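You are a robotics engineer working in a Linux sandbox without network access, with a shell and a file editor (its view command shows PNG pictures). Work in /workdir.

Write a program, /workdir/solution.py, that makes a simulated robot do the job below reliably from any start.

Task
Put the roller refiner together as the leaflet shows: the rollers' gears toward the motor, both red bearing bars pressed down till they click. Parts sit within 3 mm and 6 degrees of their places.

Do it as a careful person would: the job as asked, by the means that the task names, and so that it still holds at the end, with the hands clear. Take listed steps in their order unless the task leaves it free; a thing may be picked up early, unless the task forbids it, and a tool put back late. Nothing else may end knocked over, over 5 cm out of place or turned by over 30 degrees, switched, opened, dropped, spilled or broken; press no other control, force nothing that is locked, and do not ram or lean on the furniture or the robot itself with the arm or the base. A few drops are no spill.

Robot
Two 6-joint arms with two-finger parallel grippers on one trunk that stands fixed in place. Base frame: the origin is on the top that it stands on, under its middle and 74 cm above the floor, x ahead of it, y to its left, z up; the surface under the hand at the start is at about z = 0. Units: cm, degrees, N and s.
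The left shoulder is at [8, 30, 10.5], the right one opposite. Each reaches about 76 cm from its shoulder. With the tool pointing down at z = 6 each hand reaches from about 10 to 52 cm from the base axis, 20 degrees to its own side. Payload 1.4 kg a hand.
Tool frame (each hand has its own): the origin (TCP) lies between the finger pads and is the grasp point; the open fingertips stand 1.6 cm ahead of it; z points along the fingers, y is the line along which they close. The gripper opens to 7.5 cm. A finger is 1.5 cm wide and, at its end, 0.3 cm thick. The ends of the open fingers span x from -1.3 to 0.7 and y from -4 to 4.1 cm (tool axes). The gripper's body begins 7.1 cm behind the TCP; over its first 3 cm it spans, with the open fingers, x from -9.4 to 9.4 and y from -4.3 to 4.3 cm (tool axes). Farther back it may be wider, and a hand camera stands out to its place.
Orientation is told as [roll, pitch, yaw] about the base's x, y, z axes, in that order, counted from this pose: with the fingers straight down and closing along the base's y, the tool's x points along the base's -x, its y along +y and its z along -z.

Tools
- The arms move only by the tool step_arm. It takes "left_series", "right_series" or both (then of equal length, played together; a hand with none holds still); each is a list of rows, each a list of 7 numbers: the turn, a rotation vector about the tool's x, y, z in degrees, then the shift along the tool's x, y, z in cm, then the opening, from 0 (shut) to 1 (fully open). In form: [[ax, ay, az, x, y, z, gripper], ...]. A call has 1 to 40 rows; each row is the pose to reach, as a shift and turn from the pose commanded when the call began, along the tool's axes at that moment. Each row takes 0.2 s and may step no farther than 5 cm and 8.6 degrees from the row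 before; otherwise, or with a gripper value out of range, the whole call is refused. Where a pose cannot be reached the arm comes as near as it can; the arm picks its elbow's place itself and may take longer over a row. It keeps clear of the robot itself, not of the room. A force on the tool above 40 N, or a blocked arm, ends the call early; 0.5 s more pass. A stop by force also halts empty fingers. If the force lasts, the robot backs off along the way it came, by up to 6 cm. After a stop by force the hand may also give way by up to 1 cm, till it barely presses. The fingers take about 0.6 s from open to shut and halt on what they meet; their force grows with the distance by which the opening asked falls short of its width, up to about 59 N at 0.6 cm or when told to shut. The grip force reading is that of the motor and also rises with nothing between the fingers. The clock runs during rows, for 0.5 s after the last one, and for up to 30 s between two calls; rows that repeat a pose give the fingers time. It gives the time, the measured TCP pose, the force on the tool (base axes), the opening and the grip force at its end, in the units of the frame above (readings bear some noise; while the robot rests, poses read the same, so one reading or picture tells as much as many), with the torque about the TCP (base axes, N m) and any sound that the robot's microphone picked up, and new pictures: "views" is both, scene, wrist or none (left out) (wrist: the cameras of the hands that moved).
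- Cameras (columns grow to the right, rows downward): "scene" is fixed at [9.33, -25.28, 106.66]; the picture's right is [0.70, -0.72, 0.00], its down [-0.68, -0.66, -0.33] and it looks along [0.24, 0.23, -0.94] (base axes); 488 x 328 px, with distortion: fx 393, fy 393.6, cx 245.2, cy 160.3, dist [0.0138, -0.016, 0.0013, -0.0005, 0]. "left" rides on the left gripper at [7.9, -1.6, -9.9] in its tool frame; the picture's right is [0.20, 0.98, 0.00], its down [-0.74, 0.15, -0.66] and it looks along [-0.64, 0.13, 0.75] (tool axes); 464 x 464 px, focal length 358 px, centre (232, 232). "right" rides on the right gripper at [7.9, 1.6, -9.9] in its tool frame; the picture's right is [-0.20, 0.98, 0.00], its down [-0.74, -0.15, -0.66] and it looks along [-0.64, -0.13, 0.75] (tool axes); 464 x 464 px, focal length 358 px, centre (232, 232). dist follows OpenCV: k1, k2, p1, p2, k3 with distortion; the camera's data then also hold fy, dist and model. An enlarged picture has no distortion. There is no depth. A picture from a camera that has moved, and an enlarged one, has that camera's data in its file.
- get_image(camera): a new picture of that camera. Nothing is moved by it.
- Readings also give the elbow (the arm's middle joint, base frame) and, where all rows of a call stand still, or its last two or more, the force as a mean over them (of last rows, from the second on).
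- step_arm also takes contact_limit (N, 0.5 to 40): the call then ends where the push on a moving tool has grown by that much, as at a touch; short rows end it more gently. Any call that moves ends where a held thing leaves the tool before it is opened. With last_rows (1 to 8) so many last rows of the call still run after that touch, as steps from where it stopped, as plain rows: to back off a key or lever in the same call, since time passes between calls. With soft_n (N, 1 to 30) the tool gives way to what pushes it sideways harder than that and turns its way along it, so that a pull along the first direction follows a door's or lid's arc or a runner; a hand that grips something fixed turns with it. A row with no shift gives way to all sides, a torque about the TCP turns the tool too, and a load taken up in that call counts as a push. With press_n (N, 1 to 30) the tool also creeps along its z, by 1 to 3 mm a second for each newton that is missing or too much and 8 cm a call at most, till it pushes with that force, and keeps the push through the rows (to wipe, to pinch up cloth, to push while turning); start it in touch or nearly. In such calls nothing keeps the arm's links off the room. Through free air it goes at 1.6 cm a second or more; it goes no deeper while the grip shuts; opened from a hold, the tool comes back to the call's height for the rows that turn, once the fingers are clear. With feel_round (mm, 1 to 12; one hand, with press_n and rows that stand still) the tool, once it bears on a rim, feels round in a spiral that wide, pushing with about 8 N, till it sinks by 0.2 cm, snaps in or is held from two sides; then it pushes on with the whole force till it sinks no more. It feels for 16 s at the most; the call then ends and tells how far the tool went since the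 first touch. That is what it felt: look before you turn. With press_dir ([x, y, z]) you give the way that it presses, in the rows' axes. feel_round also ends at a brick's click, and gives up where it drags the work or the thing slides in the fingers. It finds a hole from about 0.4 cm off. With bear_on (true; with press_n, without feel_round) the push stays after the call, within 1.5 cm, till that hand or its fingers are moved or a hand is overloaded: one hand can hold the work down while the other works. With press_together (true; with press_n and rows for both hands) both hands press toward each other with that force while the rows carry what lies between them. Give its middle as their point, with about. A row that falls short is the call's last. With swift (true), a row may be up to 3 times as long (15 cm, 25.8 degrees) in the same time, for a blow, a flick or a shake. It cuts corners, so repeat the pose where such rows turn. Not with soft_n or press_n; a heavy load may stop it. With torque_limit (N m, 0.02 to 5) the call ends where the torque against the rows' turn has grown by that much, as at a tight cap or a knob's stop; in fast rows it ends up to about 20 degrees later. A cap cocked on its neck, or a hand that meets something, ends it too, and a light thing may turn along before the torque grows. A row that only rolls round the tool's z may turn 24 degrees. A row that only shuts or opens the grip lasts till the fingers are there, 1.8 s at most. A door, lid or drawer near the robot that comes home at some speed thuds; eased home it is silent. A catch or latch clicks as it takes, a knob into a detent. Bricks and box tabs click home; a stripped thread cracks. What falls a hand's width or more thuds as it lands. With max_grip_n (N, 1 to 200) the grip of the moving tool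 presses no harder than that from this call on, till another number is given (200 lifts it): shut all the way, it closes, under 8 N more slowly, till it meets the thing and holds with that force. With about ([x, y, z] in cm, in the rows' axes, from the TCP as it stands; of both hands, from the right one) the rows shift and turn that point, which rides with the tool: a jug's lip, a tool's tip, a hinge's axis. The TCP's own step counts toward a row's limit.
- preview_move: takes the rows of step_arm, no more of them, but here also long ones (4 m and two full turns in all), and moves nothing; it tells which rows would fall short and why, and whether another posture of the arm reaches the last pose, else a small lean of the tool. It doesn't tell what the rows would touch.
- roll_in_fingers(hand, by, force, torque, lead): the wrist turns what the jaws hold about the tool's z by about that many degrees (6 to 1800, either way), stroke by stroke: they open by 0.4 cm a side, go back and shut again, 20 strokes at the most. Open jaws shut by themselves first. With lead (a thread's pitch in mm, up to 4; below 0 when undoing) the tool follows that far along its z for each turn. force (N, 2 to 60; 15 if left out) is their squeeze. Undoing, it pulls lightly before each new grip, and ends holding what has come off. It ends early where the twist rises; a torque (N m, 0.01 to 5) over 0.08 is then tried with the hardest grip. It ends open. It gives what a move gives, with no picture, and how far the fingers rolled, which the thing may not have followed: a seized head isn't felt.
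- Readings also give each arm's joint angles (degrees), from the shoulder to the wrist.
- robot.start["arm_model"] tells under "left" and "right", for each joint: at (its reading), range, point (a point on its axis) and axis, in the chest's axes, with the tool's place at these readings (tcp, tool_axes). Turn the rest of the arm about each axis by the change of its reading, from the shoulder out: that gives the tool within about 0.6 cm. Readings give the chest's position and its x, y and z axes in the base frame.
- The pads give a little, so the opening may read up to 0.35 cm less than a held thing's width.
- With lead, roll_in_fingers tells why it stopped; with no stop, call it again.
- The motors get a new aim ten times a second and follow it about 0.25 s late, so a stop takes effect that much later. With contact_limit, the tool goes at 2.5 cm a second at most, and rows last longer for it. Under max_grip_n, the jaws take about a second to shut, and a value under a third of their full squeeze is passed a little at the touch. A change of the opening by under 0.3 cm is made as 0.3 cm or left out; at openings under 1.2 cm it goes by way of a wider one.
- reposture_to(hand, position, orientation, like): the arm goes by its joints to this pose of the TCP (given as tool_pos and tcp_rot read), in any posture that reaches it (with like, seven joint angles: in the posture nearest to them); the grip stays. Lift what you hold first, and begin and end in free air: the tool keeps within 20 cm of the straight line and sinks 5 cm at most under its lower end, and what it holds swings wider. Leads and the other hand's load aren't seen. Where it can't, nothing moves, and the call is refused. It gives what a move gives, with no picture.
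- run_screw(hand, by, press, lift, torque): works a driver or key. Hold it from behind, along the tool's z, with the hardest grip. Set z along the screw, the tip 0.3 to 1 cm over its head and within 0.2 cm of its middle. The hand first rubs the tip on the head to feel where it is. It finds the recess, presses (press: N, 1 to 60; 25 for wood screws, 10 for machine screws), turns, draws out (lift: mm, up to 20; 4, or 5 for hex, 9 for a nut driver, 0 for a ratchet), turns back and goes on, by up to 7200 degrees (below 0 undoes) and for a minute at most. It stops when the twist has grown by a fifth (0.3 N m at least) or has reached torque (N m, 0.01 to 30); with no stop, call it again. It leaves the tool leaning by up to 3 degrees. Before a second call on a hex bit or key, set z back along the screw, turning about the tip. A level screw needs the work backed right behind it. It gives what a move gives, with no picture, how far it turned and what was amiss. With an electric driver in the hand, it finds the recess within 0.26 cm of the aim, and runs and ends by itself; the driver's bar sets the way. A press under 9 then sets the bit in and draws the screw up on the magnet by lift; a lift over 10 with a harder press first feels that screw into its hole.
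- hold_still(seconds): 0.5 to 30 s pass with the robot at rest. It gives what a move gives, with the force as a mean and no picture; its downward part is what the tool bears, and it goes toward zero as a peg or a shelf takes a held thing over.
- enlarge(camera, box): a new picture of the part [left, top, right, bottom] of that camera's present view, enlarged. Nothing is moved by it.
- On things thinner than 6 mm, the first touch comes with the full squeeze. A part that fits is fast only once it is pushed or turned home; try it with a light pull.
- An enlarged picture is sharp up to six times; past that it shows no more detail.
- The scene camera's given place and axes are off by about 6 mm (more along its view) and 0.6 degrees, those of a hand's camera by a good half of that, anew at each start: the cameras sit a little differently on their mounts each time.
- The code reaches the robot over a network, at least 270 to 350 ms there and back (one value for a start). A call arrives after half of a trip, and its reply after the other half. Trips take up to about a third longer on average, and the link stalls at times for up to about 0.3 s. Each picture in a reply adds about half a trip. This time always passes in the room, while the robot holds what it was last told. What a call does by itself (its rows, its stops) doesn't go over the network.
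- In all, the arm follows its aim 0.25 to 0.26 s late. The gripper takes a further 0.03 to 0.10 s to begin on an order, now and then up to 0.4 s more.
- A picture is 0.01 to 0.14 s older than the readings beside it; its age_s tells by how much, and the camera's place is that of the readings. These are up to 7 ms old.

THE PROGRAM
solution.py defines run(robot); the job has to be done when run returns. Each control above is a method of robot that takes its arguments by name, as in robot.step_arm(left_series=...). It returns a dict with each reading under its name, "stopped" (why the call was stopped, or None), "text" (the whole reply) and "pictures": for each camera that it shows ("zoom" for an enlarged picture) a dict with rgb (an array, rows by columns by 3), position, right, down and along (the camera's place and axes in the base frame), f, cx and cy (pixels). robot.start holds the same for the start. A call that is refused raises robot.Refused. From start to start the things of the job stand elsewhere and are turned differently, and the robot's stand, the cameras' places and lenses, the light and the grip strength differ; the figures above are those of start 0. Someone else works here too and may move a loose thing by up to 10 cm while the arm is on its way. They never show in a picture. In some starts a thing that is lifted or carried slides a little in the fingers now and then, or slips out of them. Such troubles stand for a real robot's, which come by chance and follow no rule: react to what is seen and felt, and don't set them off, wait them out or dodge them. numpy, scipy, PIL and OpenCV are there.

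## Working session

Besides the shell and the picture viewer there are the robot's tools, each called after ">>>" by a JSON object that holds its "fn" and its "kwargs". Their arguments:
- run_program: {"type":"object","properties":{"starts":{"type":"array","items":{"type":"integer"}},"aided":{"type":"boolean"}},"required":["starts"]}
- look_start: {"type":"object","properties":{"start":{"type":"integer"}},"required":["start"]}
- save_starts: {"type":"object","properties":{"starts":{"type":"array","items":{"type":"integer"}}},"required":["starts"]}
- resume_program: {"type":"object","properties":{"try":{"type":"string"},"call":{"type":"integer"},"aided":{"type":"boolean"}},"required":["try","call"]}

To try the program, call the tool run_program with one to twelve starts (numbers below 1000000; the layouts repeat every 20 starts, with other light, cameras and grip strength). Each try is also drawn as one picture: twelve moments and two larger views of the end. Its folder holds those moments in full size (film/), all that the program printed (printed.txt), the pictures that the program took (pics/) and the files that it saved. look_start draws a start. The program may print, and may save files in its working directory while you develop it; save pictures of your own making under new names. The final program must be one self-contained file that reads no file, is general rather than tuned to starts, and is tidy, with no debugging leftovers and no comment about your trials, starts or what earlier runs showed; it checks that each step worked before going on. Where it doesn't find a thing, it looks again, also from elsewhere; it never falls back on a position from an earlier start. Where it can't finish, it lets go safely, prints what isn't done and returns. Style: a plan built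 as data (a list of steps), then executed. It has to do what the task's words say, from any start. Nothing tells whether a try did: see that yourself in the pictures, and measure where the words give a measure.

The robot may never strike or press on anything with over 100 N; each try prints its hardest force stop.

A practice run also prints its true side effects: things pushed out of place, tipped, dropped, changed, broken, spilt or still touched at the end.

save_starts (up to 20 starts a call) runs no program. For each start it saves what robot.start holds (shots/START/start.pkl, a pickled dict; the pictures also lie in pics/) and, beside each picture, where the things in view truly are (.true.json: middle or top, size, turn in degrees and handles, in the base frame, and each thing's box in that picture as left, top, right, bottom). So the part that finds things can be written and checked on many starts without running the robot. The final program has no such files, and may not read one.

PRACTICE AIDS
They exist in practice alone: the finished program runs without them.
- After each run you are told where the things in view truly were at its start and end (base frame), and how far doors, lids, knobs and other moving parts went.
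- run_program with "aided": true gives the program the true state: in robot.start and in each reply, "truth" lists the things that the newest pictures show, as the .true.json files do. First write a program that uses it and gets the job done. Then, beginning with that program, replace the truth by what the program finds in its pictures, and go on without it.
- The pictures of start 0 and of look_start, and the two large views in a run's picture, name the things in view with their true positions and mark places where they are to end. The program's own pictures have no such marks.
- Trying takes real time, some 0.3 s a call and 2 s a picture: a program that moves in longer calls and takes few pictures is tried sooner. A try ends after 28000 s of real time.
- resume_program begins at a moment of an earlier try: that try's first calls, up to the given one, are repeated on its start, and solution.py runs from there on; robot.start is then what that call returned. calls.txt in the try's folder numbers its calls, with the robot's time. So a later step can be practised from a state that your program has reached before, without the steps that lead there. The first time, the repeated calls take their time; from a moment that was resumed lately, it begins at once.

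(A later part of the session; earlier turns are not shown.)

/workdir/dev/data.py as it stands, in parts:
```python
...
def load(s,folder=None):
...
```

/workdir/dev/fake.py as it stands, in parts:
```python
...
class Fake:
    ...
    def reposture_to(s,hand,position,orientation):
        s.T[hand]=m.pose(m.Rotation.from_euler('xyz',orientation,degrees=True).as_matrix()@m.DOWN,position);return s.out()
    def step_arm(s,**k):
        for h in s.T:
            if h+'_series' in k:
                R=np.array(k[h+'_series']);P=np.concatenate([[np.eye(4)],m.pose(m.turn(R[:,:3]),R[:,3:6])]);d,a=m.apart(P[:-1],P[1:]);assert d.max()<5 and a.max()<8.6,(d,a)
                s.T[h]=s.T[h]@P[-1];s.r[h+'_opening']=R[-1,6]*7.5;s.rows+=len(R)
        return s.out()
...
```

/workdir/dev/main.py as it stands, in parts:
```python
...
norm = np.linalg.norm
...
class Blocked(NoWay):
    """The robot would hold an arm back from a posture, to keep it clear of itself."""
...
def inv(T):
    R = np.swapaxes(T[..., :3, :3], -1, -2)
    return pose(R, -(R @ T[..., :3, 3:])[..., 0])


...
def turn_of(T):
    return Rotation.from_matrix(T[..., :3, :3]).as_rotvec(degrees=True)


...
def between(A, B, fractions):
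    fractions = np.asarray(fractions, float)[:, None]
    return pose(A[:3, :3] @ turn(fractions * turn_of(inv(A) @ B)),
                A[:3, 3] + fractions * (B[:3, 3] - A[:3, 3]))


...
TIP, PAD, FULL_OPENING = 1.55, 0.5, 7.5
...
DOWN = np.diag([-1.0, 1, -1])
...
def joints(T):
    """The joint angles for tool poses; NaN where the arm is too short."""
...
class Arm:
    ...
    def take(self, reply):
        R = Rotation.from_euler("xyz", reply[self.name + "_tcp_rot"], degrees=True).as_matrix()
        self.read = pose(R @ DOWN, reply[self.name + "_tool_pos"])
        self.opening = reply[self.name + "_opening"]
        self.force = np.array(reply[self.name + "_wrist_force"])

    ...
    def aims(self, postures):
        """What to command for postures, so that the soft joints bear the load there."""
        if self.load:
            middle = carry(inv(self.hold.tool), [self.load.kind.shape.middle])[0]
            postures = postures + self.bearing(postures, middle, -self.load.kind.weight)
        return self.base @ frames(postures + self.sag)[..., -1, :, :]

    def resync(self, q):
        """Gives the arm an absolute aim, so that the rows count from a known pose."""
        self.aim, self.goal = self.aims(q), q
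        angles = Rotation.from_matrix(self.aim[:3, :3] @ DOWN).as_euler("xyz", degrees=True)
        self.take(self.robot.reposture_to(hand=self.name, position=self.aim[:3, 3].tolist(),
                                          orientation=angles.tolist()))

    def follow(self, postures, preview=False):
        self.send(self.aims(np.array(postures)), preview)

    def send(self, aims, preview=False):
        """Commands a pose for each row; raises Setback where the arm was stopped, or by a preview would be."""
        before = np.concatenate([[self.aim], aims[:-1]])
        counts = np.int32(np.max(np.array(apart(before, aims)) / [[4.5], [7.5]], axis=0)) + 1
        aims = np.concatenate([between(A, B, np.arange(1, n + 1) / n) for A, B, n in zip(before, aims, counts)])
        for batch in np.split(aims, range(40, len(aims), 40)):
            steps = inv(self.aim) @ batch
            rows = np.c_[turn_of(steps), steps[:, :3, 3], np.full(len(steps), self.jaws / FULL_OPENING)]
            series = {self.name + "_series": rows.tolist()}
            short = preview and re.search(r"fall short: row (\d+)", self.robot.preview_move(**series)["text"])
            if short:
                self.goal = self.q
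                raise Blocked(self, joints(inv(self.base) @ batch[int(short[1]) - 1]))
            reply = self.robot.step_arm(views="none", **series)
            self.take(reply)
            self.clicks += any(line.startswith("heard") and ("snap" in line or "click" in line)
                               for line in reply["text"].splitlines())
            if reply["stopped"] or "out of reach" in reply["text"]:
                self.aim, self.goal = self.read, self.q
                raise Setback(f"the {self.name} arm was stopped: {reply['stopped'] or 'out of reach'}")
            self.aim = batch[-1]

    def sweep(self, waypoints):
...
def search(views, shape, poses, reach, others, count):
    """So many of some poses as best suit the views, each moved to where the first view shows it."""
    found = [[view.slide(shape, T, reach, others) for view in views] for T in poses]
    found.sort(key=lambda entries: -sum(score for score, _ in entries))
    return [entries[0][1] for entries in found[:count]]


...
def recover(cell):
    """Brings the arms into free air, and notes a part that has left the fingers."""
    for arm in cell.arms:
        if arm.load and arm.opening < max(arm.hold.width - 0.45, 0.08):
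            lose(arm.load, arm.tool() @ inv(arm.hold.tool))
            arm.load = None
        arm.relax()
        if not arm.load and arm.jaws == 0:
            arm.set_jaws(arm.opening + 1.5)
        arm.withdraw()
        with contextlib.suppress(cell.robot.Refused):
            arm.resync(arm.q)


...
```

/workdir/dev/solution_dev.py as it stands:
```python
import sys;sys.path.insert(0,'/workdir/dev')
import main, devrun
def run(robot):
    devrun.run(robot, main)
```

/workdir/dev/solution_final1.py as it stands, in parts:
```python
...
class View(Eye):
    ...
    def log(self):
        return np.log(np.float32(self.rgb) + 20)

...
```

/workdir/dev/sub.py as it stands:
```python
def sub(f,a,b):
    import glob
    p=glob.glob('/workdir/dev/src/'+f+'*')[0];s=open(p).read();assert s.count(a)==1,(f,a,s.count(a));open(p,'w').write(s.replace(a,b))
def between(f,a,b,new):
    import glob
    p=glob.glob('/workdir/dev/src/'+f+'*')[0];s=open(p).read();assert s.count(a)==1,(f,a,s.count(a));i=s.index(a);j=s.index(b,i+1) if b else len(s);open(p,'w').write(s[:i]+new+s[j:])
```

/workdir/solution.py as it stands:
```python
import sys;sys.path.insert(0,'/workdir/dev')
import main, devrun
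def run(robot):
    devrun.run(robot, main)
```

>>> {"fn": "run_program", "kwargs": {"starts": [315,395,415,335,355,375,414,417,411,408], "aided": true}}

```text
start 315: the program ran to its end; ended at 478 s after 535 calls; force stops 0; side effects: none; picture: runs/034_start315/film.png
truly, at the start (base frame, cm): drip pan middle [20.3, 23.0, 1.7], turned -90.0 degrees; refiner roller middle [32.6, 16.0, 4.0], turned -90.0 degrees; refiner roller middle [32.6, 23.0, 4.0], turned -90.0 degrees; refiner roller middle [32.6, 30.0, 4.0], turned -90.0 degrees; feed hopper middle [28.4, -19.2, 3.0], turned -104.0 degrees; take-off chute middle [33.5, -33.8, 3.6], turned -90.0 degrees; bearing bar middle [24.4, -35.7, 1.5], turned 62.0 degrees; bearing bar middle [4.4, -13.8, 0.6], turned -32.0 degrees; refiner leaflet middle [56.5, -7.3, 13.3], turned -97.0 degrees; roller refiner middle [28.1, -2.1, 6.2], turned -90.0 degrees; roller kit board middle [27.5, -2.5, 2.2], turned -90.0 degrees
truly, at the end (base frame, cm): drip pan middle [20.3, 23.0, 1.7], turned -90.0 degrees; refiner roller middle [32.6, 16.0, 4.0], turned -90.0 degrees; refiner roller middle [32.6, 23.0, 4.0], turned -90.0 degrees; refiner roller middle [32.6, 30.0, 4.0], turned -90.0 degrees; feed hopper middle [28.4, -19.2, 3.0], turned -104.0 degrees; take-off chute middle [33.5, -33.8, 3.6], turned -90.0 degrees; bearing bar middle [24.4, -35.7, 1.5], turned 62.0 degrees; bearing bar middle [4.4, -13.8, 0.6], turned -32.0 degrees; roller refiner middle [28.1, -2.1, 6.2], turned -90.0 degrees; roller kit board middle [27.5, -2.5, 2.2], turned -90.0 degrees; refiner leaflet middle [56.5, -7.3, 13.3], turned -97.0 degrees
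arm would come too near the robot itself
  setback: it found no way there; nothing moved
  setback: the right arm would come too near the robot itself
  setback: it found no way there; nothing moved
  setback: the right arm would come too near the robot itself
  setback: it found no way there; nothing moved
  setback: the right arm would come too near the robot itself
  setback: it found no way there; nothing moved
  setback: the right arm would come too near the robot itself
  setback: it found no way there; nothing moved
  setback: the right arm would come too near the robot itself
  setback: the right arm would come too near the robot itself
  setback: the right arm would come too near the robot itself
  setback: the right arm would come too near the robot itself
  setback: the right arm would come too near the robot itself
  setback: the right arm would come too near the robot itself
  setback: the right arm would come too near the robot itself
  setback: the right arm would come too near the robot itself
  setback: the right arm would come too near the robot itself
  setback: the right arm would come too near the robot itself
  setback: the right arm would come too near the robot itself
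  setback: the right arm would come too near the robot itself
  setback: the right arm would come too near the robot itself
  setback: the right arm would come too near the robot itself
  setback: the right arm would come too near the robot itself
  setback: the right arm would come too near the robot itself
  setback: the right arm would come too near the robot itself
  setback: the right arm would come too near the robot itself
  setback: the right arm would come too near the robot itself
  setback: the right arm would come too near the robot itself
  setback: the right arm would come too near the robot itself
  setback: the right arm would come too near the robot itself
  setback: the right arm would come too near the robot itself
  setback: the right arm would come too near the robot itself
  setback: the right arm would come too near the robot itself
Not done: look over the table; set the pan between the walls; lay a roller into the slots on the chute's side; lay a roller into the middle slots; lay a roller into the last slots; set a bar on the motor's wall; press that bar till it clicks; set a bar on the front wall; press that bar till it clicks; set the hopper on the tall pins; set the chute on the low pins; take the hands away
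calls 536 pics 13 real 317 cpu 20

start 395: the program ran to its end; ended at 554 s after 531 calls; force stops 0; side effects: none; picture: runs/034_start395/film.png
truly, at the start (base frame, cm): drip pan middle [20.3, 23.0, 1.7], turned -90.0 degrees; refiner roller middle [32.6, 16.0, 4.0], turned -90.0 degrees; refiner roller middle [32.6, 23.0, 4.0], turned -90.0 degrees; refiner roller middle [32.6, 30.0, 4.0], turned -90.0 degrees; feed hopper middle [28.4, -19.2, 3.0], turned -104.0 degrees; take-off chute middle [33.5, -33.8, 3.6], turned -90.0 degrees; bearing bar middle [24.4, -35.7, 1.5], turned 62.0 degrees; bearing bar middle [4.4, -13.8, 0.6], turned -32.0 degrees; refiner leaflet middle [56.5, -7.3, 13.3], turned -97.0 degrees; roller refiner middle [28.1, -2.1, 6.2], turned -90.0 degrees; roller kit board middle [27.5, -2.5, 2.2], turned -90.0 degrees
truly, at the end (base frame, cm): drip pan middle [20.3, 23.0, 1.7], turned -90.0 degrees; refiner roller middle [32.6, 16.0, 4.0], turned -90.0 degrees; refiner roller middle [32.6, 23.0, 4.0], turned -90.0 degrees; refiner roller middle [32.6, 30.0, 4.0], turned -90.0 degrees; feed hopper middle [28.4, -19.2, 3.0], turned -104.0 degrees; take-off chute middle [33.5, -33.8, 3.6], turned -90.0 degrees; bearing bar middle [24.4, -35.7, 1.5], turned 62.0 degrees; bearing bar middle [4.4, -13.8, 0.6], turned -32.0 degrees; roller refiner middle [28.1, -2.1, 6.2], turned -90.0 degrees; roller kit board middle [27.5, -2.5, 2.2], turned -90.0 degrees; refiner leaflet middle [56.5, -7.3, 13.3], turned -97.0 degrees
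ng moved
  setback: the left arm would come too near the robot itself
  setback: it found no way there; nothing moved
  setback: the left arm would come too near the robot itself
  setback: it found no way there; nothing moved
  setback: the left arm would come too near the robot itself
  setback: it found no way there; nothing moved
  setback: the left arm would come too near the robot itself
  setback: it found no way there; nothing moved
  setback: the left arm would come too near the robot itself
  setback: it found no way there; nothing moved
  setback: the left arm would come too near the robot itself
  setback: the left arm would come too near the robot itself
  setback: the left arm would come too near the robot itself
  setback: the left arm would come too near the robot itself
  setback: the left arm would come too near the robot itself
  setback: the left arm would come too near the robot itself
  setback: the left arm would come too near the robot itself
  setback: the left arm would come too near the robot itself
  setback: the left arm would come too near the robot itself
  setback: the left arm would come too near the robot itself
  setback: the left arm would come too near the robot itself
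  setback: the left arm would come too near the robot itself
  setback: the left arm would come too near the robot itself
  setback: the left arm would come too near the robot itself
  setback: the left arm would come too near the robot itself
  setback: the left arm would come too near the robot itself
  setback: the left arm would come too near the robot itself
  setback: the left arm would come too near the robot itself
  setback: the left arm would come too near the robot itself
  setback: the left arm would come too near the robot itself
  setback: the left arm would come too near the robot itself
  setback: the left arm would come too near the robot itself
  setback: the left arm would come too near the robot itself
  setback: the left arm would come too near the robot itself
  setback: the left arm would come too near the robot itself
Not done: look over the table; set the pan between the walls; lay a roller into the slots on the chute's side; lay a roller into the middle slots; lay a roller into the last slots; set a bar on the motor's wall; press that bar till it clicks; set a bar on the front wall; press that bar till it clicks; set the hopper on the tall pins; set the chute on the low pins; take the hands away
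calls 532 pics 31 real 566 cpu 95

start 415: the program ran to its end; ended at 647 s after 683 calls; force stops 0; side effects: none; picture: runs/034_start415/film.png
truly, at the start (base frame, cm): drip pan middle [20.3, 23.0, 1.7], turned -90.0 degrees; refiner roller middle [32.6, 16.0, 4.0], turned -90.0 degrees; refiner roller middle [32.6, 23.0, 4.0], turned -90.0 degrees; refiner roller middle [32.6, 30.0, 4.0], turned -90.0 degrees; feed hopper middle [28.4, -19.2, 3.0], turned -104.0 degrees; take-off chute middle [33.5, -33.8, 3.6], turned -90.0 degrees; bearing bar middle [24.4, -35.7, 1.5], turned 62.0 degrees; bearing bar middle [4.4, -13.8, 0.6], turned -32.0 degrees; refiner leaflet middle [56.5, -7.3, 13.3], turned -97.0 degrees; roller refiner middle [28.1, -2.1, 6.2], turned -90.0 degrees; roller kit board middle [27.5, -2.5, 2.2], turned -90.0 degrees
truly, at the end (base frame, cm): drip pan middle [20.3, 23.0, 1.7], turned -90.0 degrees; refiner roller middle [32.6, 16.0, 4.0], turned -90.0 degrees; refiner roller middle [32.6, 23.0, 4.0], turned -90.0 degrees; refiner roller middle [32.6, 30.0, 4.0], turned -90.0 degrees; feed hopper middle [28.4, -19.2, 3.0], turned -104.0 degrees; take-off chute middle [33.5, -33.8, 3.6], turned -90.0 degrees; bearing bar middle [24.4, -35.7, 1.5], turned 62.0 degrees; bearing bar middle [4.4, -13.8, 0.6], turned -32.0 degrees; roller refiner middle [28.1, -2.1, 6.2], turned -90.0 degrees; roller kit board middle [27.5, -2.5, 2.2], turned -90.0 degrees; refiner leaflet middle [56.5, -7.3, 13.3], turned -97.0 degrees
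arm would come too near the robot itself
  setback: it found no way there; nothing moved
  setback: the right arm would come too near the robot itself
  setback: it found no way there; nothing moved
  setback: the right arm would come too near the robot itself
  setback: it found no way there; nothing moved
  setback: the right arm would come too near the robot itself
  setback: it found no way there; nothing moved
  setback: the right arm would come too near the robot itself
  setback: it found no way there; nothing moved
  setback: the right arm would come too near the robot itself
  setback: the right arm would come too near the robot itself
  setback: the right arm would come too near the robot itself
  setback: the right arm would come too near the robot itself
  setback: the right arm would come too near the robot itself
  setback: the right arm would come too near the robot itself
  setback: the right arm would come too near the robot itself
  setback: the right arm would come too near the robot itself
  setback: the right arm would come too near the robot itself
  setback: the right arm would come too near the robot itself
  setback: the right arm would come too near the robot itself
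  setback: the right arm would come too near the robot itself
  setback: the right arm would come too near the robot itself
  setback: the right arm would come too near the robot itself
  setback: the right arm would come too near the robot itself
  setback: the right arm would come too near the robot itself
  setback: the right arm would come too near the robot itself
  setback: the right arm would come too near the robot itself
  setback: the right arm would come too near the robot itself
  setback: the right arm would come too near the robot itself
  setback: the right arm would come too near the robot itself
  setback: the right arm would come too near the robot itself
  setback: the right arm would come too near the robot itself
  setback: the right arm would come too near the robot itself
  setback: the right arm would come too near the robot itself
Not done: look over the table; set the pan between the walls; lay a roller into the slots on the chute's side; lay a roller into the middle slots; lay a roller into the last slots; set a bar on the motor's wall; press that bar till it clicks; set a bar on the front wall; press that bar till it clicks; set the hopper on the tall pins; set the chute on the low pins; take the hands away
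calls 684 pics 50 real 481 cpu 29

start 335: the program ran to its end; ended at 508 s after 530 calls; force stops 0; side effects: none; picture: runs/034_start335/film.png
truly, at the start (base frame, cm): drip pan middle [20.3, 23.0, 1.7], turned -90.0 degrees; refiner roller middle [32.6, 16.0, 4.0], turned -90.0 degrees; refiner roller middle [32.6, 23.0, 4.0], turned -90.0 degrees; refiner roller middle [32.6, 30.0, 4.0], turned -90.0 degrees; feed hopper middle [28.4, -19.2, 3.0], turned -104.0 degrees; take-off chute middle [33.5, -33.8, 3.6], turned -90.0 degrees; bearing bar middle [24.4, -35.7, 1.5], turned 62.0 degrees; bearing bar middle [4.4, -13.8, 0.6], turned -32.0 degrees; refiner leaflet middle [56.5, -7.3, 13.3], turned -97.0 degrees; roller refiner middle [28.1, -2.1, 6.2], turned -90.0 degrees; roller kit board middle [27.5, -2.5, 2.2], turned -90.0 degrees
truly, at the end (base frame, cm): drip pan middle [20.3, 23.0, 1.7], turned -90.0 degrees; refiner roller middle [32.6, 16.0, 4.0], turned -90.0 degrees; refiner roller middle [32.6, 23.0, 4.0], turned -90.0 degrees; refiner roller middle [32.6, 30.0, 4.0], turned -90.0 degrees; feed hopper middle [28.4, -19.2, 3.0], turned -104.0 degrees; bearing bar middle [24.4, -35.7, 1.5], turned 62.0 degrees; bearing bar middle [4.4, -13.8, 0.6], turned -32.0 degrees; roller refiner middle [28.1, -2.1, 6.2], turned -90.0 degrees; roller kit board middle [27.5, -2.5, 2.2], turned -90.0 degrees
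ng moved
  setback: the left arm would come too near the robot itself
  setback: it found no way there; nothing moved
  setback: the left arm would come too near the robot itself
  setback: it found no way there; nothing moved
  setback: the left arm would come too near the robot itself
  setback: it found no way there; nothing moved
  setback: the left arm would come too near the robot itself
  setback: it found no way there; nothing moved
  setback: the left arm would come too near the robot itself
  setback: it found no way there; nothing moved
  setback: the left arm would come too near the robot itself
  setback: the left arm would come too near the robot itself
  setback: the left arm would come too near the robot itself
  setback: the left arm would come too near the robot itself
  setback: the left arm would come too near the robot itself
  setback: the left arm would come too near the robot itself
  setback: the left arm would come too near the robot itself
  setback: the left arm would come too near the robot itself
  setback: the left arm would come too near the robot itself
  setback: the left arm would come too near the robot itself
  setback: the left arm would come too near the robot itself
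  setback: the left arm would come too near the robot itself
  setback: the left arm would come too near the robot itself
  setback: the left arm would come too near the robot itself
  setback: the left arm would come too near the robot itself
  setback: the left arm would come too near the robot itself
  setback: the left arm would come too near the robot itself
  setback: the left arm would come too near the robot itself
  setback: the left arm would come too near the robot itself
  setback: the left arm would come too near the robot itself
  setback: the left arm would come too near the robot itself
  setback: the left arm would come too near the robot itself
  setback: the left arm would come too near the robot itself
  setback: the left arm would come too near the robot itself
  setback: the left arm would come too near the robot itself
Not done: look over the table; set the pan between the walls; lay a roller into the slots on the chute's side; lay a roller into the middle slots; lay a roller into the last slots; set a bar on the motor's wall; press that bar till it clicks; set a bar on the front wall; press that bar till it clicks; set the hopper on the tall pins; set the chute on the low pins; take the hands away
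calls 531 pics 29 real 614 cpu 97

start 355: the program ran to its end; ended at 537 s after 542 calls; force stops 0; side effects: none; picture: runs/034_start355/film.png
truly, at the start (base frame, cm): drip pan middle [20.3, 23.0, 1.7], turned -90.0 degrees; refiner roller middle [32.6, 16.0, 4.0], turned -90.0 degrees; refiner roller middle [32.6, 23.0, 4.0], turned -90.0 degrees; refiner roller middle [32.6, 30.0, 4.0], turned -90.0 degrees; feed hopper middle [28.4, -19.2, 3.0], turned -104.0 degrees; take-off chute middle [33.5, -33.8, 3.6], turned -90.0 degrees; bearing bar middle [24.4, -35.7, 1.5], turned 62.0 degrees; bearing bar middle [4.4, -13.8, 0.6], turned -32.0 degrees; refiner leaflet middle [56.5, -7.3, 13.3], turned -97.0 degrees; roller refiner middle [28.1, -2.1, 6.2], turned -90.0 degrees; roller kit board middle [27.5, -2.5, 2.2], turned -90.0 degrees
truly, at the end (base frame, cm): drip pan middle [20.3, 23.0, 1.7], turned -90.0 degrees; refiner roller middle [32.6, 16.0, 4.0], turned -90.0 degrees; refiner roller middle [32.6, 23.0, 4.0], turned -90.0 degrees; refiner roller middle [32.6, 30.0, 4.0], turned -90.0 degrees; take-off chute middle [33.5, -33.8, 3.6], turned -90.0 degrees; bearing bar middle [24.4, -35.7, 1.5], turned 62.0 degrees; bearing bar middle [4.4, -13.8, 0.6], turned -32.0 degrees; roller refiner middle [28.1, -2.1, 6.2], turned -90.0 degrees; roller kit board middle [27.5, -2.5, 2.2], turned -90.0 degrees; refiner leaflet middle [56.5, -7.3, 13.3], turned -97.0 degrees
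too near the robot itself
  setback: the left arm would come too near the robot itself
  setback: the left arm would come too near the robot itself
  setback: the left arm would come too near the robot itself
  setback: the left arm would come too near the robot itself
  setback: the left arm would come too near the robot itself
  setback: the left arm would come too near the robot itself
  setback: the left arm would come too near the robot itself
  setback: the left arm would come too near the robot itself
  setback: the left arm would come too near the robot itself
  setback: the left arm would come too near the robot itself
  setback: the left arm would come too near the robot itself
  setback: the left arm would come too near the robot itself
  setback: the left arm would come too near the robot itself
  setback: the left arm would come too near the robot itself
  setback: the left arm would come too near the robot itself
  setback: the left arm would come too near the robot itself
  setback: the left arm would come too near the robot itself
  setback: the left arm would come too near the robot itself
  setback: the left arm would come too near the robot itself
  setback: the left arm would come too near the robot itself
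  setback: the left arm would come too near the robot itself
  setback: the left arm would come too near the robot itself
  setback: the left arm would come too near the robot itself
  setback: the left arm would come too near the robot itself
  setback: the left arm would come too near the robot itself
  setback: the left arm would come too near the robot itself
  setback: the left arm would come too near the robot itself
  setback: the left arm would come too near the robot itself
  setback: the left arm would come too near the robot itself
  setback: the left arm would come too near the robot itself
  setback: the left arm would come too near the robot itself
  setback: the left arm would come too near the robot itself
  setback: the left arm would come too near the robot itself
  setback: the left arm would come too near the robot itself
Not done: set the pan between the walls; lay a roller into the slots on the chute's side; lay a roller into the middle slots; lay a roller into the last slots; set a bar on the motor's wall; press that bar till it clicks; set a bar on the front wall; press that bar till it clicks; set the hopper on the tall pins; set the chute on the low pins; take the hands away
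calls 543 pics 29 real 569 cpu 76

start 375: the program ran to its end; ended at 516 s after 563 calls; force stops 0; side effects: none; picture: runs/034_start375/film.png
truly, at the start (base frame, cm): drip pan middle [20.3, 23.0, 1.7], turned -90.0 degrees; refiner roller middle [32.6, 16.0, 4.0], turned -90.0 degrees; refiner roller middle [32.6, 23.0, 4.0], turned -90.0 degrees; refiner roller middle [32.6, 30.0, 4.0], turned -90.0 degrees; feed hopper middle [28.4, -19.2, 3.0], turned -104.0 degrees; take-off chute middle [33.5, -33.8, 3.6], turned -90.0 degrees; bearing bar middle [24.4, -35.7, 1.5], turned 62.0 degrees; bearing bar middle [4.4, -13.8, 0.6], turned -32.0 degrees; refiner leaflet middle [56.5, -7.3, 13.3], turned -97.0 degrees; roller refiner middle [28.1, -2.1, 6.2], turned -90.0 degrees; roller kit board middle [27.5, -2.5, 2.2], turned -90.0 degrees
truly, at the end (base frame, cm): drip pan middle [20.3, 23.0, 1.7], turned -90.0 degrees; refiner roller middle [32.6, 16.0, 4.0], turned -90.0 degrees; refiner roller middle [32.6, 23.0, 4.0], turned -90.0 degrees; refiner roller middle [32.6, 30.0, 4.0], turned -90.0 degrees; feed hopper middle [28.4, -19.2, 3.0], turned -104.0 degrees; take-off chute middle [33.5, -33.8, 3.6], turned -90.0 degrees; bearing bar middle [24.4, -35.7, 1.5], turned 62.0 degrees; bearing bar middle [4.4, -13.8, 0.6], turned -32.0 degrees; roller refiner middle [28.1, -2.1, 6.2], turned -90.0 degrees; roller kit board middle [27.5, -2.5, 2.2], turned -90.0 degrees; refiner leaflet middle [56.5, -7.3, 13.3], turned -97.0 degrees
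arm would come too near the robot itself
  setback: it found no way there; nothing moved
  setback: the right arm would come too near the robot itself
  setback: it found no way there; nothing moved
  setback: the right arm would come too near the robot itself
  setback: it found no way there; nothing moved
  setback: the right arm would come too near the robot itself
  setback: it found no way there; nothing moved
  setback: the right arm would come too near the robot itself
  setback: it found no way there; nothing moved
  setback: the right arm would come too near the robot itself
  setback: the right arm would come too near the robot itself
  setback: the right arm would come too near the robot itself
  setback: the right arm would come too near the robot itself
  setback: the right arm would come too near the robot itself
  setback: the right arm would come too near the robot itself
  setback: the right arm would come too near the robot itself
  setback: the right arm would come too near the robot itself
  setback: the right arm would come too near the robot itself
  setback: the right arm would come too near the robot itself
  setback: the right arm would come too near the robot itself
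  setback: the right arm would come too near the robot itself
  setback: the right arm would come too near the robot itself
  setback: the right arm would come too near the robot itself
  setback: the right arm would come too near the robot itself
  setback: the right arm would come too near the robot itself
  setback: the right arm would come too near the robot itself
  setback: the right arm would come too near the robot itself
  setback: the right arm would come too near the robot itself
  setback: the right arm would come too near the robot itself
  setback: the right arm would come too near the robot itself
  setback: the right arm would come too near the robot itself
  setback: the right arm would come too near the robot itself
  setback: the right arm would come too near the robot itself
  setback: the right arm would come too near the robot itself
Not done: look over the table; set the pan between the walls; lay a roller into the slots on the chute's side; lay a roller into the middle slots; lay a roller into the last slots; set a bar on the motor's wall; press that bar till it clicks; set a bar on the front wall; press that bar till it clicks; set the hopper on the tall pins; set the chute on the low pins; take the hands away
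calls 564 pics 21 real 362 cpu 27

start 414: the program ran to its end; ended at 507 s after 569 calls; force stops 0; side effects: none; picture: runs/034_start414/film.png
truly, at the start (base frame, cm): drip pan middle [15.2, -0.7, 0.8], turned -71.0 degrees; refiner roller middle [42.6, -4.0, 4.0], turned -90.0 degrees; refiner roller middle [42.6, 3.0, 4.0], turned -90.0 degrees; refiner roller middle [42.6, 10.0, 4.0], turned -90.0 degrees; feed hopper middle [43.0, -40.0, 3.0], turned -113.0 degrees; take-off chute middle [45.9, -61.0, 1.6], turned -33.0 degrees; bearing bar middle [32.5, -46.5, 2.4], turned -90.0 degrees; bearing bar middle [14.4, -43.9, 0.6], turned 112.0 degrees; roller kit board middle [37.5, -22.5, 2.2], turned -90.0 degrees; roller refiner middle [38.1, -22.1, 6.2], turned -90.0 degrees
truly, at the end (base frame, cm): drip pan middle [15.2, -0.7, 0.8], turned -71.0 degrees; refiner roller middle [42.6, -4.0, 4.0], turned -90.0 degrees; refiner roller middle [42.6, 3.0, 4.0], turned -90.0 degrees; refiner roller middle [42.6, 10.0, 4.0], turned -90.0 degrees; feed hopper middle [43.0, -40.0, 3.0], turned -113.0 degrees; take-off chute middle [45.9, -61.0, 1.6], turned -33.0 degrees; bearing bar middle [32.5, -46.5, 2.4], turned -90.0 degrees; bearing bar middle [14.4, -43.9, 0.6], turned 112.0 degrees; roller refiner middle [38.1, -22.1, 6.2], turned -90.0 degrees; roller kit board middle [37.5, -22.5, 2.2], turned -90.0 degrees
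arm would come too near the robot itself
  setback: it found no way there; nothing moved
  setback: the right arm would come too near the robot itself
  setback: it found no way there; nothing moved
  setback: the right arm would come too near the robot itself
  setback: it found no way there; nothing moved
  setback: the right arm would come too near the robot itself
  setback: it found no way there; nothing moved
  setback: the right arm would come too near the robot itself
  setback: it found no way there; nothing moved
  setback: the right arm would come too near the robot itself
  setback: the right arm would come too near the robot itself
  setback: the right arm would come too near the robot itself
  setback: the right arm would come too near the robot itself
  setback: the right arm would come too near the robot itself
  setback: the right arm would come too near the robot itself
  setback: the right arm would come too near the robot itself
  setback: the right arm would come too near the robot itself
  setback: the right arm would come too near the robot itself
  setback: the right arm would come too near the robot itself
  setback: the right arm would come too near the robot itself
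  setback: the right arm would come too near the robot itself
  setback: the right arm would come too near the robot itself
  setback: the right arm would come too near the robot itself
  setback: the right arm would come too near the robot itself
  setback: the right arm would come too near the robot itself
  setback: the right arm would come too near the robot itself
  setback: the right arm would come too near the robot itself
  setback: the right arm would come too near the robot itself
  setback: the right arm would come too near the robot itself
  setback: the right arm would come too near the robot itself
  setback: the right arm would come too near the robot itself
  setback: the right arm would come too near the robot itself
  setback: the right arm would come too near the robot itself
  setback: the right arm would come too near the robot itself
Not done: look over the table; set the pan between the walls; lay a roller into the slots on the chute's side; lay a roller into the middle slots; lay a roller into the last slots; set a bar on the motor's wall; press that bar till it clicks; set a bar on the front wall; press that bar till it clicks; set the hopper on the tall pins; set the chute on the low pins; take the hands away
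calls 570 pics 23 real 310 cpu 11

start 417: the program ran to its end; ended at 1141 s after 613 calls; force stops 0; side effects: none; picture: runs/034_start417/film.png
truly, at the start (base frame, cm): drip pan middle [24.9, 20.6, 1.7], turned -58.0 degrees; refiner roller middle [42.6, 16.0, 4.0], turned -90.0 degrees; refiner roller middle [42.6, 23.0, 4.0], turned -90.0 degrees; refiner roller middle [42.6, 30.0, 4.0], turned -90.0 degrees; feed hopper middle [43.4, -24.2, 3.0], turned -173.0 degrees; take-off chute middle [50.4, -40.5, 1.7], turned -43.0 degrees; bearing bar middle [35.7, -22.2, 1.5], turned -78.0 degrees; bearing bar middle [18.9, -8.7, 1.0], turned 133.0 degrees; roller refiner middle [38.1, -2.1, 6.2], turned -90.0 degrees; roller kit board middle [37.5, -2.5, 2.2], turned -90.0 degrees; refiner leaflet middle [67.1, 1.4, 13.3], turned -95.0 degrees
truly, at the end (base frame, cm): drip pan middle [35.1, -1.4, 3.1], turned -90.0 degrees; refiner roller middle [35.2, -5.6, 6.5], turned -90.0 degrees; refiner roller middle [35.2, -1.6, 6.5], turned -90.0 degrees; feed hopper middle [35.0, 0.6, 10.8], turned -90.0 degrees; take-off chute middle [35.0, -10.9, 6.2], turned -90.0 degrees; bearing bar middle [30.6, -1.5, 8.6], turned 90.0 degrees; bearing bar middle [39.4, -1.5, 8.6], turned 90.0 degrees
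Step: look over the table
Step: set the pan between the walls
Step: lay a roller into the slots on the chute's side
Step: lay a roller into the middle slots
Step: lay a roller into the last slots
Step: set a bar on the motor's wall
Step: press that bar till it clicks
Step: set a bar on the front wall
  setback: the right arm would come too near the robot itself
Step: press that bar till it clicks
Step: set the hopper on the tall pins
Step: set the chute on the low pins
  setback: the chute needs a new grip
Step: take the hands away
The refiner is put together.
calls 614 pics 154 real 1139 cpu 179

start 411: the program ran to its end; ended at 1429 s after 1101 calls; force stops 0; side effects: wr bar2 is still touched; picture: runs/034_start411/film.png
truly, at the start (base frame, cm): drip pan middle [19.8, 21.6, 1.4], turned 67.0 degrees; refiner roller middle [42.6, 16.0, 4.0], turned -90.0 degrees; refiner roller middle [42.6, 23.0, 4.0], turned -90.0 degrees; refiner roller middle [42.6, 30.0, 4.0], turned -90.0 degrees; feed hopper middle [40.6, -21.1, 3.0], turned 143.0 degrees; take-off chute middle [42.4, -41.6, 1.5], turned -72.0 degrees; bearing bar middle [31.9, -37.5, 1.5], turned 159.0 degrees; bearing bar middle [24.8, -24.0, 1.5], turned -95.0 degrees; roller refiner middle [38.1, -2.1, 6.2], turned -90.0 degrees; roller kit board middle [37.5, -2.5, 2.2], turned -90.0 degrees; refiner leaflet middle [65.7, -8.4, 13.3], turned -93.0 degrees
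truly, at the end (base frame, cm): drip pan middle [35.0, -1.6, 3.1], turned 90.0 degrees; refiner roller middle [35.2, 2.6, 6.5], turned -90.0 degrees; refiner roller middle [35.2, -1.5, 6.5], turned -90.0 degrees; refiner roller middle [35.1, -5.5, 6.5], turned -90.0 degrees; feed hopper middle [40.6, -21.1, 3.0], turned 143.0 degrees; take-off chute middle [42.4, -41.6, 1.5], turned -72.0 degrees; bearing bar middle [31.9, -37.5, 1.5], turned 159.0 degrees; bearing bar middle [26.4, 43.5, 24.4], turned -145.0 degrees; roller kit board middle [37.5, -2.5, 2.2], turned -90.0 degrees; roller refiner middle [38.1, -2.1, 6.2], turned -90.0 degrees
 robot itself
  setback: the right arm would come too near the robot itself
  setback: the right arm would come too near the robot itself
  setback: the right arm would come too near the robot itself
  setback: the right arm would come too near the robot itself
  setback: the right arm would come too near the robot itself
  setback: the right arm would come too near the robot itself
  setback: the right arm would come too near the robot itself
  setback: the right arm would come too near the robot itself
  setback: the right arm would come too near the robot itself
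  setback: the right arm would come too near the robot itself
  setback: the right arm would come too near the robot itself
  setback: the right arm would come too near the robot itself
  setback: the right arm would come too near the robot itself
  setback: the right arm would come too near the robot itself
  setback: the right arm would come too near the robot itself
  setback: the right arm would come too near the robot itself
  setback: the right arm would come too near the robot itself
  setback: the right arm would come too near the robot itself
  setback: the right arm would come too near the robot itself
  setback: the right arm would come too near the robot itself
  setback: the right arm would come too near the robot itself
  setback: the right arm would come too near the robot itself
  setback: the right arm would come too near the robot itself
  setback: the right arm would come too near the robot itself
  setback: the right arm would come too near the robot itself
  setback: the right arm would come too near the robot itself
  setback: the right arm would come too near the robot itself
  setback: the right arm would come too near the robot itself
  setback: the right arm would come too near the robot itself
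  setback: the right arm would come too near the robot itself
  setback: the right arm would come too near the robot itself
  setback: the right arm would come too near the robot itself
  setback: the right arm would come too near the robot itself
  setback: the right arm would come too near the robot itself
  setback: the right arm would come too near the robot itself
  setback: the right arm would come too near the robot itself
Not done: set a bar on the motor's wall; press that bar till it clicks; set a bar on the front wall; press that bar till it clicks; set the hopper on the tall pins; set the chute on the low pins; take the hands away
calls 1102 pics 108 real 1529 cpu 205

start 408: the program ran to its end; ended at 1241 s after 1006 calls; force stops 0; side effects: wr bar2 is still touched; picture: runs/034_start408/film.png
truly, at the start (base frame, cm): drip pan middle [24.7, 26.8, 1.7], turned -85.0 degrees; refiner roller middle [42.6, 21.0, 4.0], turned -90.0 degrees; refiner roller middle [42.6, 28.0, 4.0], turned -90.0 degrees; refiner roller middle [42.6, 35.0, 4.0], turned -90.0 degrees; feed hopper middle [41.6, -18.1, 3.0], turned 95.0 degrees; take-off chute middle [52.7, -26.5, 1.4], turned -175.0 degrees; bearing bar middle [43.9, -36.0, 1.3], turned 11.0 degrees; bearing bar middle [16.9, -5.4, 0.6], turned 58.0 degrees; roller refiner middle [38.1, 2.9, 6.2], turned -90.0 degrees; roller kit board middle [37.5, 2.5, 2.2], turned -90.0 degrees; refiner leaflet middle [67.0, 9.2, 13.3], turned -86.0 degrees
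truly, at the end (base frame, cm): drip pan middle [35.0, 3.6, 3.1], turned -90.0 degrees; refiner roller middle [35.0, -0.6, 6.5], turned -90.0 degrees; refiner roller middle [35.3, 3.4, 6.5], turned -90.0 degrees; refiner roller middle [35.2, 7.6, 6.5], turned -90.0 degrees; feed hopper middle [41.6, -18.1, 3.0], turned 95.0 degrees; take-off chute middle [52.8, -26.5, 1.4], turned -176.0 degrees; bearing bar middle [43.9, -36.0, 1.3], turned 10.0 degrees; bearing bar middle [26.3, 43.8, 25.3], turned -145.0 degrees; roller refiner middle [38.1, 2.9, 6.2], turned -90.0 degrees; roller kit board middle [37.5, 2.5, 2.2], turned -90.0 degrees
e robot itself
  setback: the right arm would come too near the robot itself
  setback: the right arm would come too near the robot itself
  setback: the right arm would come too near the robot itself
  setback: the right arm would come too near the robot itself
  setback: the right arm would come too near the robot itself
  setback: the right arm would come too near the robot itself
  setback: the right arm would come too near the robot itself
  setback: the right arm would come too near the robot itself
  setback: the right arm would come too near the robot itself
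  setback: the right arm would come too near the robot itself
  setback: the right arm would come too near the robot itself
  setback: the right arm would come too near the robot itself
  setback: the right arm would come too near the robot itself
  setback: the right arm would come too near the robot itself
  setback: the right arm would come too near the robot itself
  setback: the right arm would come too near the robot itself
  setback: the right arm would come too near the robot itself
  setback: the right arm would come too near the robot itself
  setback: the right arm would come too near the robot itself
  setback: the right arm would come too near the robot itself
  setback: the right arm would come too near the robot itself
  setback: the right arm would come too near the robot itself
  setback: the right arm would come too near the robot itself
  setback: the right arm would come too near the robot itself
  setback: the right arm would come too near the robot itself
  setback: the right arm would come too near the robot itself
  setback: the right arm would come too near the robot itself
  setback: the right arm would come too near the robot itself
  setback: the right arm would come too near the robot itself
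  setback: the right arm would come too near the robot itself
  setback: the right arm would come too near the robot itself
  setback: the right arm would come too near the robot itself
  setback: the right arm would come too near the robot itself
  setback: the right arm would come too near the robot itself
  setback: the right arm would come too near the robot itself
  setback: the right arm would come too near the robot itself
Not done: set a bar on the motor's wall; press that bar till it clicks; set a bar on the front wall; press that bar till it clicks; set the hopper on the tall pins; set the chute on the low pins; take the hands away
calls 1007 pics 94 real 1280 cpu 137
```

```bash
cd /workdir && cp dev/solution_final1.py solution.py; cat > tmp/t84.py <<'E'
import sys,pickle,numpy as np,main as m
np.set_printoptions(precision=1,suppress=True,linewidth=200)
for s in sys.argv[1:]:
    L=pickle.load(open(f'runs/034_start{s}/log.pkl','rb'))['log'];n=0
    print('==',s)
    for i,(name,k,r) in enumerate(L):
        if isinstance(r,tuple) or (name=='preview_move' and 'short' in r['text']):
            side=k.get('hand') or ('left' if 'left_series' in k else 'right')
            j=max(j for j in range(i) if not isinstance(L[j][2],tuple) and side+'_joint angles' in L[j][2])
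            print(i,name,side,len(k.get(side+'_series',[])),np.array(L[j][2][side+'_joint angles']),r if isinstance(r,tuple) else r['text'][:60]+' ... '+r['text'][r['text'].index('('):][:110]);n+=1
            if n>5:break
E
./py tmp/t84.py 315 414 355 417 411
```

```text
== 315
31 preview_move right 40 [-101.6  -18.9    0.   111.    81.1   55.1   64.2] right hand would fall short: row 30 (row 30: joint 6 at its  ... (row 30: joint 6 at its end (1 is at the shoulder); short by 0.6 cm and 209.0 degrees; another posture of the 
32 preview_move right 40 [-101.6  -18.9    0.   111.    81.1   55.1   64.2] right hand would fall short: row 32 (row 32: joint 6 at its  ... (row 32: joint 6 at its end (1 is at the shoulder); short by 0.9 cm and 232.0 degrees; another posture of the 
33 preview_move right 40 [-101.6  -18.9    0.   111.    81.1   55.1   64.2] right hand would fall short: row 30 (row 30: joint 6 at its  ... (row 30: joint 6 at its end (1 is at the shoulder); short by 0.9 cm and 225.0 degrees; another posture of the 
34 preview_move right 40 [-101.6  -18.9    0.   111.    81.1   55.1   64.2] right hand would fall short: row 30 (row 30: joint 6 at its  ... (row 30: joint 6 at its end (1 is at the shoulder); short by 0.6 cm and 214.0 degrees; another posture of the 
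35 preview_move right 40 [-101.6  -18.9    0.   111.    81.1   55.1   64.2] right hand would fall short: row 30 (row 30: joint 6 at its  ... (row 30: joint 6 at its end (1 is at the shoulder); short by 0.7 cm and 203.0 degrees; another posture of the 
42 preview_move right 32 [ 68.2 -24.5   0.  108.8  77.5  85.    5.4] right hand would fall short: row 30 (row 30: joint 4 at its  ... (row 30: joint 4 at its end (1 is at the shoulder); short by 2.2 cm and 309.0 degrees; another posture of the 
== 414
34 preview_move right 40 [-122.2  -40.     0.   124.6   76.5   63.1   88.7] right hand would fall short: row 30 (row 30: joint 6 at its  ... (row 30: joint 6 at its end (1 is at the shoulder); short by 0.7 cm and 270.0 degrees; another posture of the 
35 preview_move right 40 [-122.2  -40.     0.   124.6   76.5   63.1   88.7] right hand would fall short: row 32 (row 32: joint 6 at its  ... (row 32: joint 6 at its end (1 is at the shoulder); short by 1.4 cm and 266.0 degrees; another posture of the 
36 preview_move right 40 [-122.2  -40.     0.   124.6   76.5   63.1   88.7] right hand would fall short: row 30 (row 30: joint 6 at its  ... (row 30: joint 6 at its end (1 is at the shoulder); short by 0.9 cm and 258.0 degrees; another posture of the 
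37 preview_move right 40 [-122.2  -40.     0.   124.6   76.5   63.1   88.7] right hand would fall short: row 30 (row 30: joint 6 at its  ... (row 30: joint 6 at its end (1 is at the shoulder); short by 0.8 cm and 262.0 degrees; another posture of the 
38 preview_move right 40 [-122.2  -40.     0.   124.6   76.5   63.1   88.7] right hand would fall short: row 30 (row 30: joint 6 at its  ... (row 30: joint 6 at its end (1 is at the shoulder); short by 1.3 cm and 265.0 degrees; another posture of the 
39 preview_move right 40 [-122.2  -40.     0.   124.6   76.5   63.1   88.7] right hand would fall short: row 30 (row 30: joint 6 at its  ... (row 30: joint 6 at its end (1 is at the shoulder); short by 1.0 cm and 285.0 degrees; another posture of the 
== 355
34 preview_move right 40 [-56.9 -16.4   0.  105.5  80.8  96.8  39.1] right hand would fall short: row 30, 31, 32, 33, 34, 35, 36, ... (row 30: joint 4 at its end (1 is at the shoulder); short by 0.9 cm and 239.0 degrees; another posture of the 
35 preview_move right 40 [-56.9 -16.4   0.  105.5  80.8  96.8  39.1] right hand would fall short: row 30, 31, 32, 33, 34, 35, 36, ... (row 30: joint 4 at its end (1 is at the shoulder); short by 1.0 cm and 205.0 degrees; another posture of the 
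36 preview_move right 40 [-56.9 -16.4   0.  105.5  80.8  96.8  39.1] right hand would fall short: row 30 (row 30: joint 4 at its  ... (row 30: joint 4 at its end (1 is at the shoulder); short by 0.9 cm and 267.0 degrees; another posture of the 
37 preview_move right 40 [-56.9 -16.4   0.  105.5  80.8  96.8  39.1] right hand would fall short: row 30 (row 30: joint 4 at its  ... (row 30: joint 4 at its end (1 is at the shoulder); short by 0.7 cm and 288.0 degrees; another posture of the 
38 preview_move right 40 [-56.9 -16.4   0.  105.5  80.8  96.8  39.1] right hand would fall short: row 30, 31, 32, 33, 34, 35, 36, ... (row 30: joint 4 at its end (1 is at the shoulder); short by 0.8 cm and 193.0 degrees; another posture of the 
68 preview_move left 31 [ 63.6 -37.6   0.  116.1  80.1  78.9  45.8] left hand would fall short: row 30 (row 30: joint 4 at its e ... (row 30: joint 4 at its end (1 is at the shoulder); short by 1.4 cm and 316.0 degrees; another posture of the 
== 417
34 preview_move right 40 [-121.9  -40.2    0.   124.3   77.8   63.6   89.2] right hand would fall short: row 30 (row 30: joint 6 at its  ... (row 30: joint 6 at its end (1 is at the shoulder); short by 0.5 cm and 243.0 degrees; another posture of the 
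35 preview_move right 40 [-121.9  -40.2    0.   124.3   77.8   63.6   89.2] right hand would fall short: row 32 (row 32: joint 6 at its  ... (row 32: joint 6 at its end (1 is at the shoulder); short by 1.0 cm and 258.0 degrees; another posture of the 
36 preview_move right 40 [-121.9  -40.2    0.   124.3   77.8   63.6   89.2] right hand would fall short: row 30 (row 30: joint 6 at its  ... (row 30: joint 6 at its end (1 is at the shoulder); short by 0.9 cm and 245.0 degrees; another posture of the 
37 preview_move right 40 [-121.9  -40.2    0.   124.3   77.8   63.6   89.2] right hand would fall short: row 30 (row 30: joint 6 at its  ... (row 30: joint 6 at its end (1 is at the shoulder); short by 0.7 cm and 233.0 degrees; another posture of the 
38 preview_move right 40 [-121.9  -40.2    0.   124.3   77.8   63.6   89.2] right hand would fall short: row 32 (row 32: joint 6 at its  ... (row 32: joint 6 at its end (1 is at the shoulder); short by 0.7 cm and 253.0 degrees; another posture of the 
42 preview_move right 34 [-57.7  25.1   0.   66.1  63.4  44.7  91.4] right hand would fall short: row 32 (row 32: joint 6 at its  ... (row 32: joint 6 at its end (1 is at the shoulder); short by 1.0 cm and 252.0 degrees; another posture of the 
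== 411
34 preview_move right 40 [-98.6  -9.6   0.  107.   81.7  63.1  90.9] right hand would fall short: row 32 (row 32: joint 6 at its  ... (row 32: joint 6 at its end (1 is at the shoulder); short by 0.7 cm and 229.0 degrees; another posture of the 
35 preview_move right 40 [-98.6  -9.6   0.  107.   81.7  63.1  90.9] right hand would fall short: row 30 (row 30: joint 6 at its  ... (row 30: joint 6 at its end (1 is at the shoulder); short by 1.3 cm and 260.0 degrees; another posture of the 
36 preview_move right 40 [-98.6  -9.6   0.  107.   81.7  63.1  90.9] right hand would fall short: row 32 (row 32: joint 6 at its  ... (row 32: joint 6 at its end (1 is at the shoulder); short by 0.6 cm and 235.0 degrees; another posture of the 
37 preview_move right 40 [-98.6  -9.6   0.  107.   81.7  63.1  90.9] right hand would fall short: row 30 (row 30: joint 6 at its  ... (row 30: joint 6 at its end (1 is at the shoulder); short by 1.1 cm and 247.0 degrees; another posture of the 
38 preview_move right 40 [-98.6  -9.6   0.  107.   81.7  63.1  90.9] right hand would fall short: row 30 (row 30: joint 6 at its  ... (row 30: joint 6 at its end (1 is at the shoulder); short by 1.1 cm and 247.0 degrees; another posture of the 
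39 preview_move right 40 [-98.6  -9.6   0.  107.   81.7  63.1  90.9] right hand would fall short: row 30 (row 30: joint 6 at its  ... (row 30: joint 6 at its end (1 is at the shoulder); short by 1.0 cm and 268.0 degrees; another posture of the 
```

```bash
cd /workdir && PYTHONPATH=$PYTHONPATH:dev python3 - <<'E'
from sub import *
between('30','        for batch in np.split(aims','            reply = self.robot.step_arm(','''        while len(aims):
            steps = inv(self.aim) @ aims[:40]
            rows = np.c_[turn_of(steps), steps[:, :3, 3], np.full(len(steps), self.jaws / FULL_OPENING)]
            # A rotation vector flips at half a turn, so a call ends before that.
            count = np.cumprod(norm(rows[:, :3], axis=1) < 170).sum()
            series = {self.name + "_series": rows[:count].tolist()}
            block = preview and re.search(r"row (\\d+): the arm would meet", self.robot.preview_move(**series)["text"])
            if block:
                self.goal = self.q
                raise Blocked(self, joints(inv(self.base) @ aims[int(block[1]) - 1]))
''')
sub('30','            self.aim = batch[-1]\n','            self.aim, aims = aims[count - 1], aims[count:]\n')
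between('30','    def resync(self, q):','    def follow(','''    def resync(self, q):
        """Gives the arm an absolute aim, so that the rows count from a known pose; if refused, the old one stays."""
        aim = self.aims(q)
        angles = Rotation.from_matrix(aim[:3, :3] @ DOWN).as_euler("xyz", degrees=True).tolist()
        with contextlib.suppress(self.robot.Refused):
            self.take(self.robot.reposture_to(hand=self.name, position=aim[:3, 3].tolist(), orientation=angles))
            self.aim, self.goal = aim, q

''')
sub('80','''        with contextlib.suppress(cell.robot.Refused):
            arm.resync(arm.q)
''','''        arm.resync(arm.q)
''')
E
./py -c "import main"; awk 'length>120' dev/main.py; sed -n '/def resync/,/def approach/p' dev/main.py
cat > tmp/t85.py <<'E'
import pickle,glob,re,collections,numpy as np
c=collections.Counter()
for f in sorted(glob.glob('runs/034_start*/log.pkl')):
    for name,k,r in pickle.load(open(f,'rb'))['log']:
        if name=='preview_move' and not isinstance(r,tuple):
            rows=np.array(list(k.values())[0]);big=np.linalg.norm(rows[:,:3],axis=1).max()>170
            x=re.search(r'\(row (\d+): ([^;]*);',r['text']);c[big,x[2] if x else r['text'][:40]]+=1
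for k,v in sorted(c.items()):print(k,v)
E
./py tmp/t85.py
```

```text
    def resync(self, q):
        """Gives the arm an absolute aim, so that the rows count from a known pose; if refused, the old one stays."""
        aim = self.aims(q)
        angles = Rotation.from_matrix(aim[:3, :3] @ DOWN).as_euler("xyz", degrees=True).tolist()
        with contextlib.suppress(self.robot.Refused):
            self.take(self.robot.reposture_to(hand=self.name, position=aim[:3, 3].tolist(), orientation=angles))
            self.aim, self.goal = aim, q

    def follow(self, postures, preview=False):
        self.send(self.aims(np.array(postures)), preview)

    def send(self, aims, preview=False):
        """Commands a pose for each row; raises Setback where the arm was stopped, or by a preview would be."""
        before = np.concatenate([[self.aim], aims[:-1]])
        counts = np.int32(np.max(np.array(apart(before, aims)) / [[4.5], [7.5]], axis=0)) + 1
        aims = np.concatenate([between(A, B, np.arange(1, n + 1) / n) for A, B, n in zip(before, aims, counts)])
        while len(aims):
            steps = inv(self.aim) @ aims[:40]
            rows = np.c_[turn_of(steps), steps[:, :3, 3], np.full(len(steps), self.jaws / FULL_OPENING)]
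            # A rotation vector flips at half a turn, so a call ends before that.
            count = np.cumprod(norm(rows[:, :3], axis=1) < 170).sum()
            series = {self.name + "_series": rows[:count].tolist()}
            block = preview and re.search(r"row (\d+): the arm would meet", self.robot.preview_move(**series)["text"])
            if block:
                self.goal = self.q
                raise Blocked(self, joints(inv(self.base) @ aims[int(block[1]) - 1]))
            reply = self.robot.step_arm(views="none", **series)
            self.take(reply)
            self.clicks += any(line.startswith("heard") and ("snap" in line or "click" in line)
                               for line in reply["text"].splitlines())
            if reply["stopped"] or "out of reach" in reply["text"]:
                self.aim, self.goal = self.read, self.q
                raise Setback(f"the {self.name} arm was stopped: {reply['stopped'] or 'out of reach'}")
            self.aim, aims = aims[count - 1], aims[count:]

    def sweep(self, waypoints):
        """Goes through postures on straight lines in joint space, slowing down at each of them."""
        waypoints = np.vstack([self.goal, waypoints])
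        dense = np.vstack([np.linspace(a, b, 60) for a, b in zip(waypoints, waypoints[1:])])
        tools = frames(dense)[:, -1]
        distance, angle = apart(tools[:-1], tools[1:])
        travelled = np.r_[0, np.cumsum(np.maximum(distance, angle / 2.2))]
        corners, marks = np.r_[travelled[::60], travelled[-1]], [0.0]
        while marks[-1] < travelled[-1]:
            marks.append(marks[-1] + min(3.0, 0.7 + 0.6 * np.abs(corners - marks[-1]).min()))
        self.goal = waypoints[-1]
        self.follow(np.stack([np.interp(marks[1:] or marks, travelled, q) for q in dense.T], axis=1), preview=True)

    def approach(self, T, step=0.4):
(np.False_, 'every row is in reach') 510
(np.True_, 'every row is in reach') 6
(np.True_, 'joint 4 at its end (1 is at the shoulder)') 526
(np.True_, 'joint 4, 6 at its end (1 is at the shoulder)') 10
(np.True_, 'joint 5 at its end (1 is at the shoulder)') 1
(np.True_, 'joint 5, 6 at its end (1 is at the shoulder)') 1
(np.True_, 'joint 6 at its end (1 is at the shoulder)') 1838
(np.True_, "the arm can't take that pose from this posture") 2
(np.True_, "the arm would meet the robot's body") 3
```

```bash
cd /workdir && cp dev/solution_dev.py solution.py && cp -r dev/src dev/src_ctx11c
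```

```text
(no output)
```

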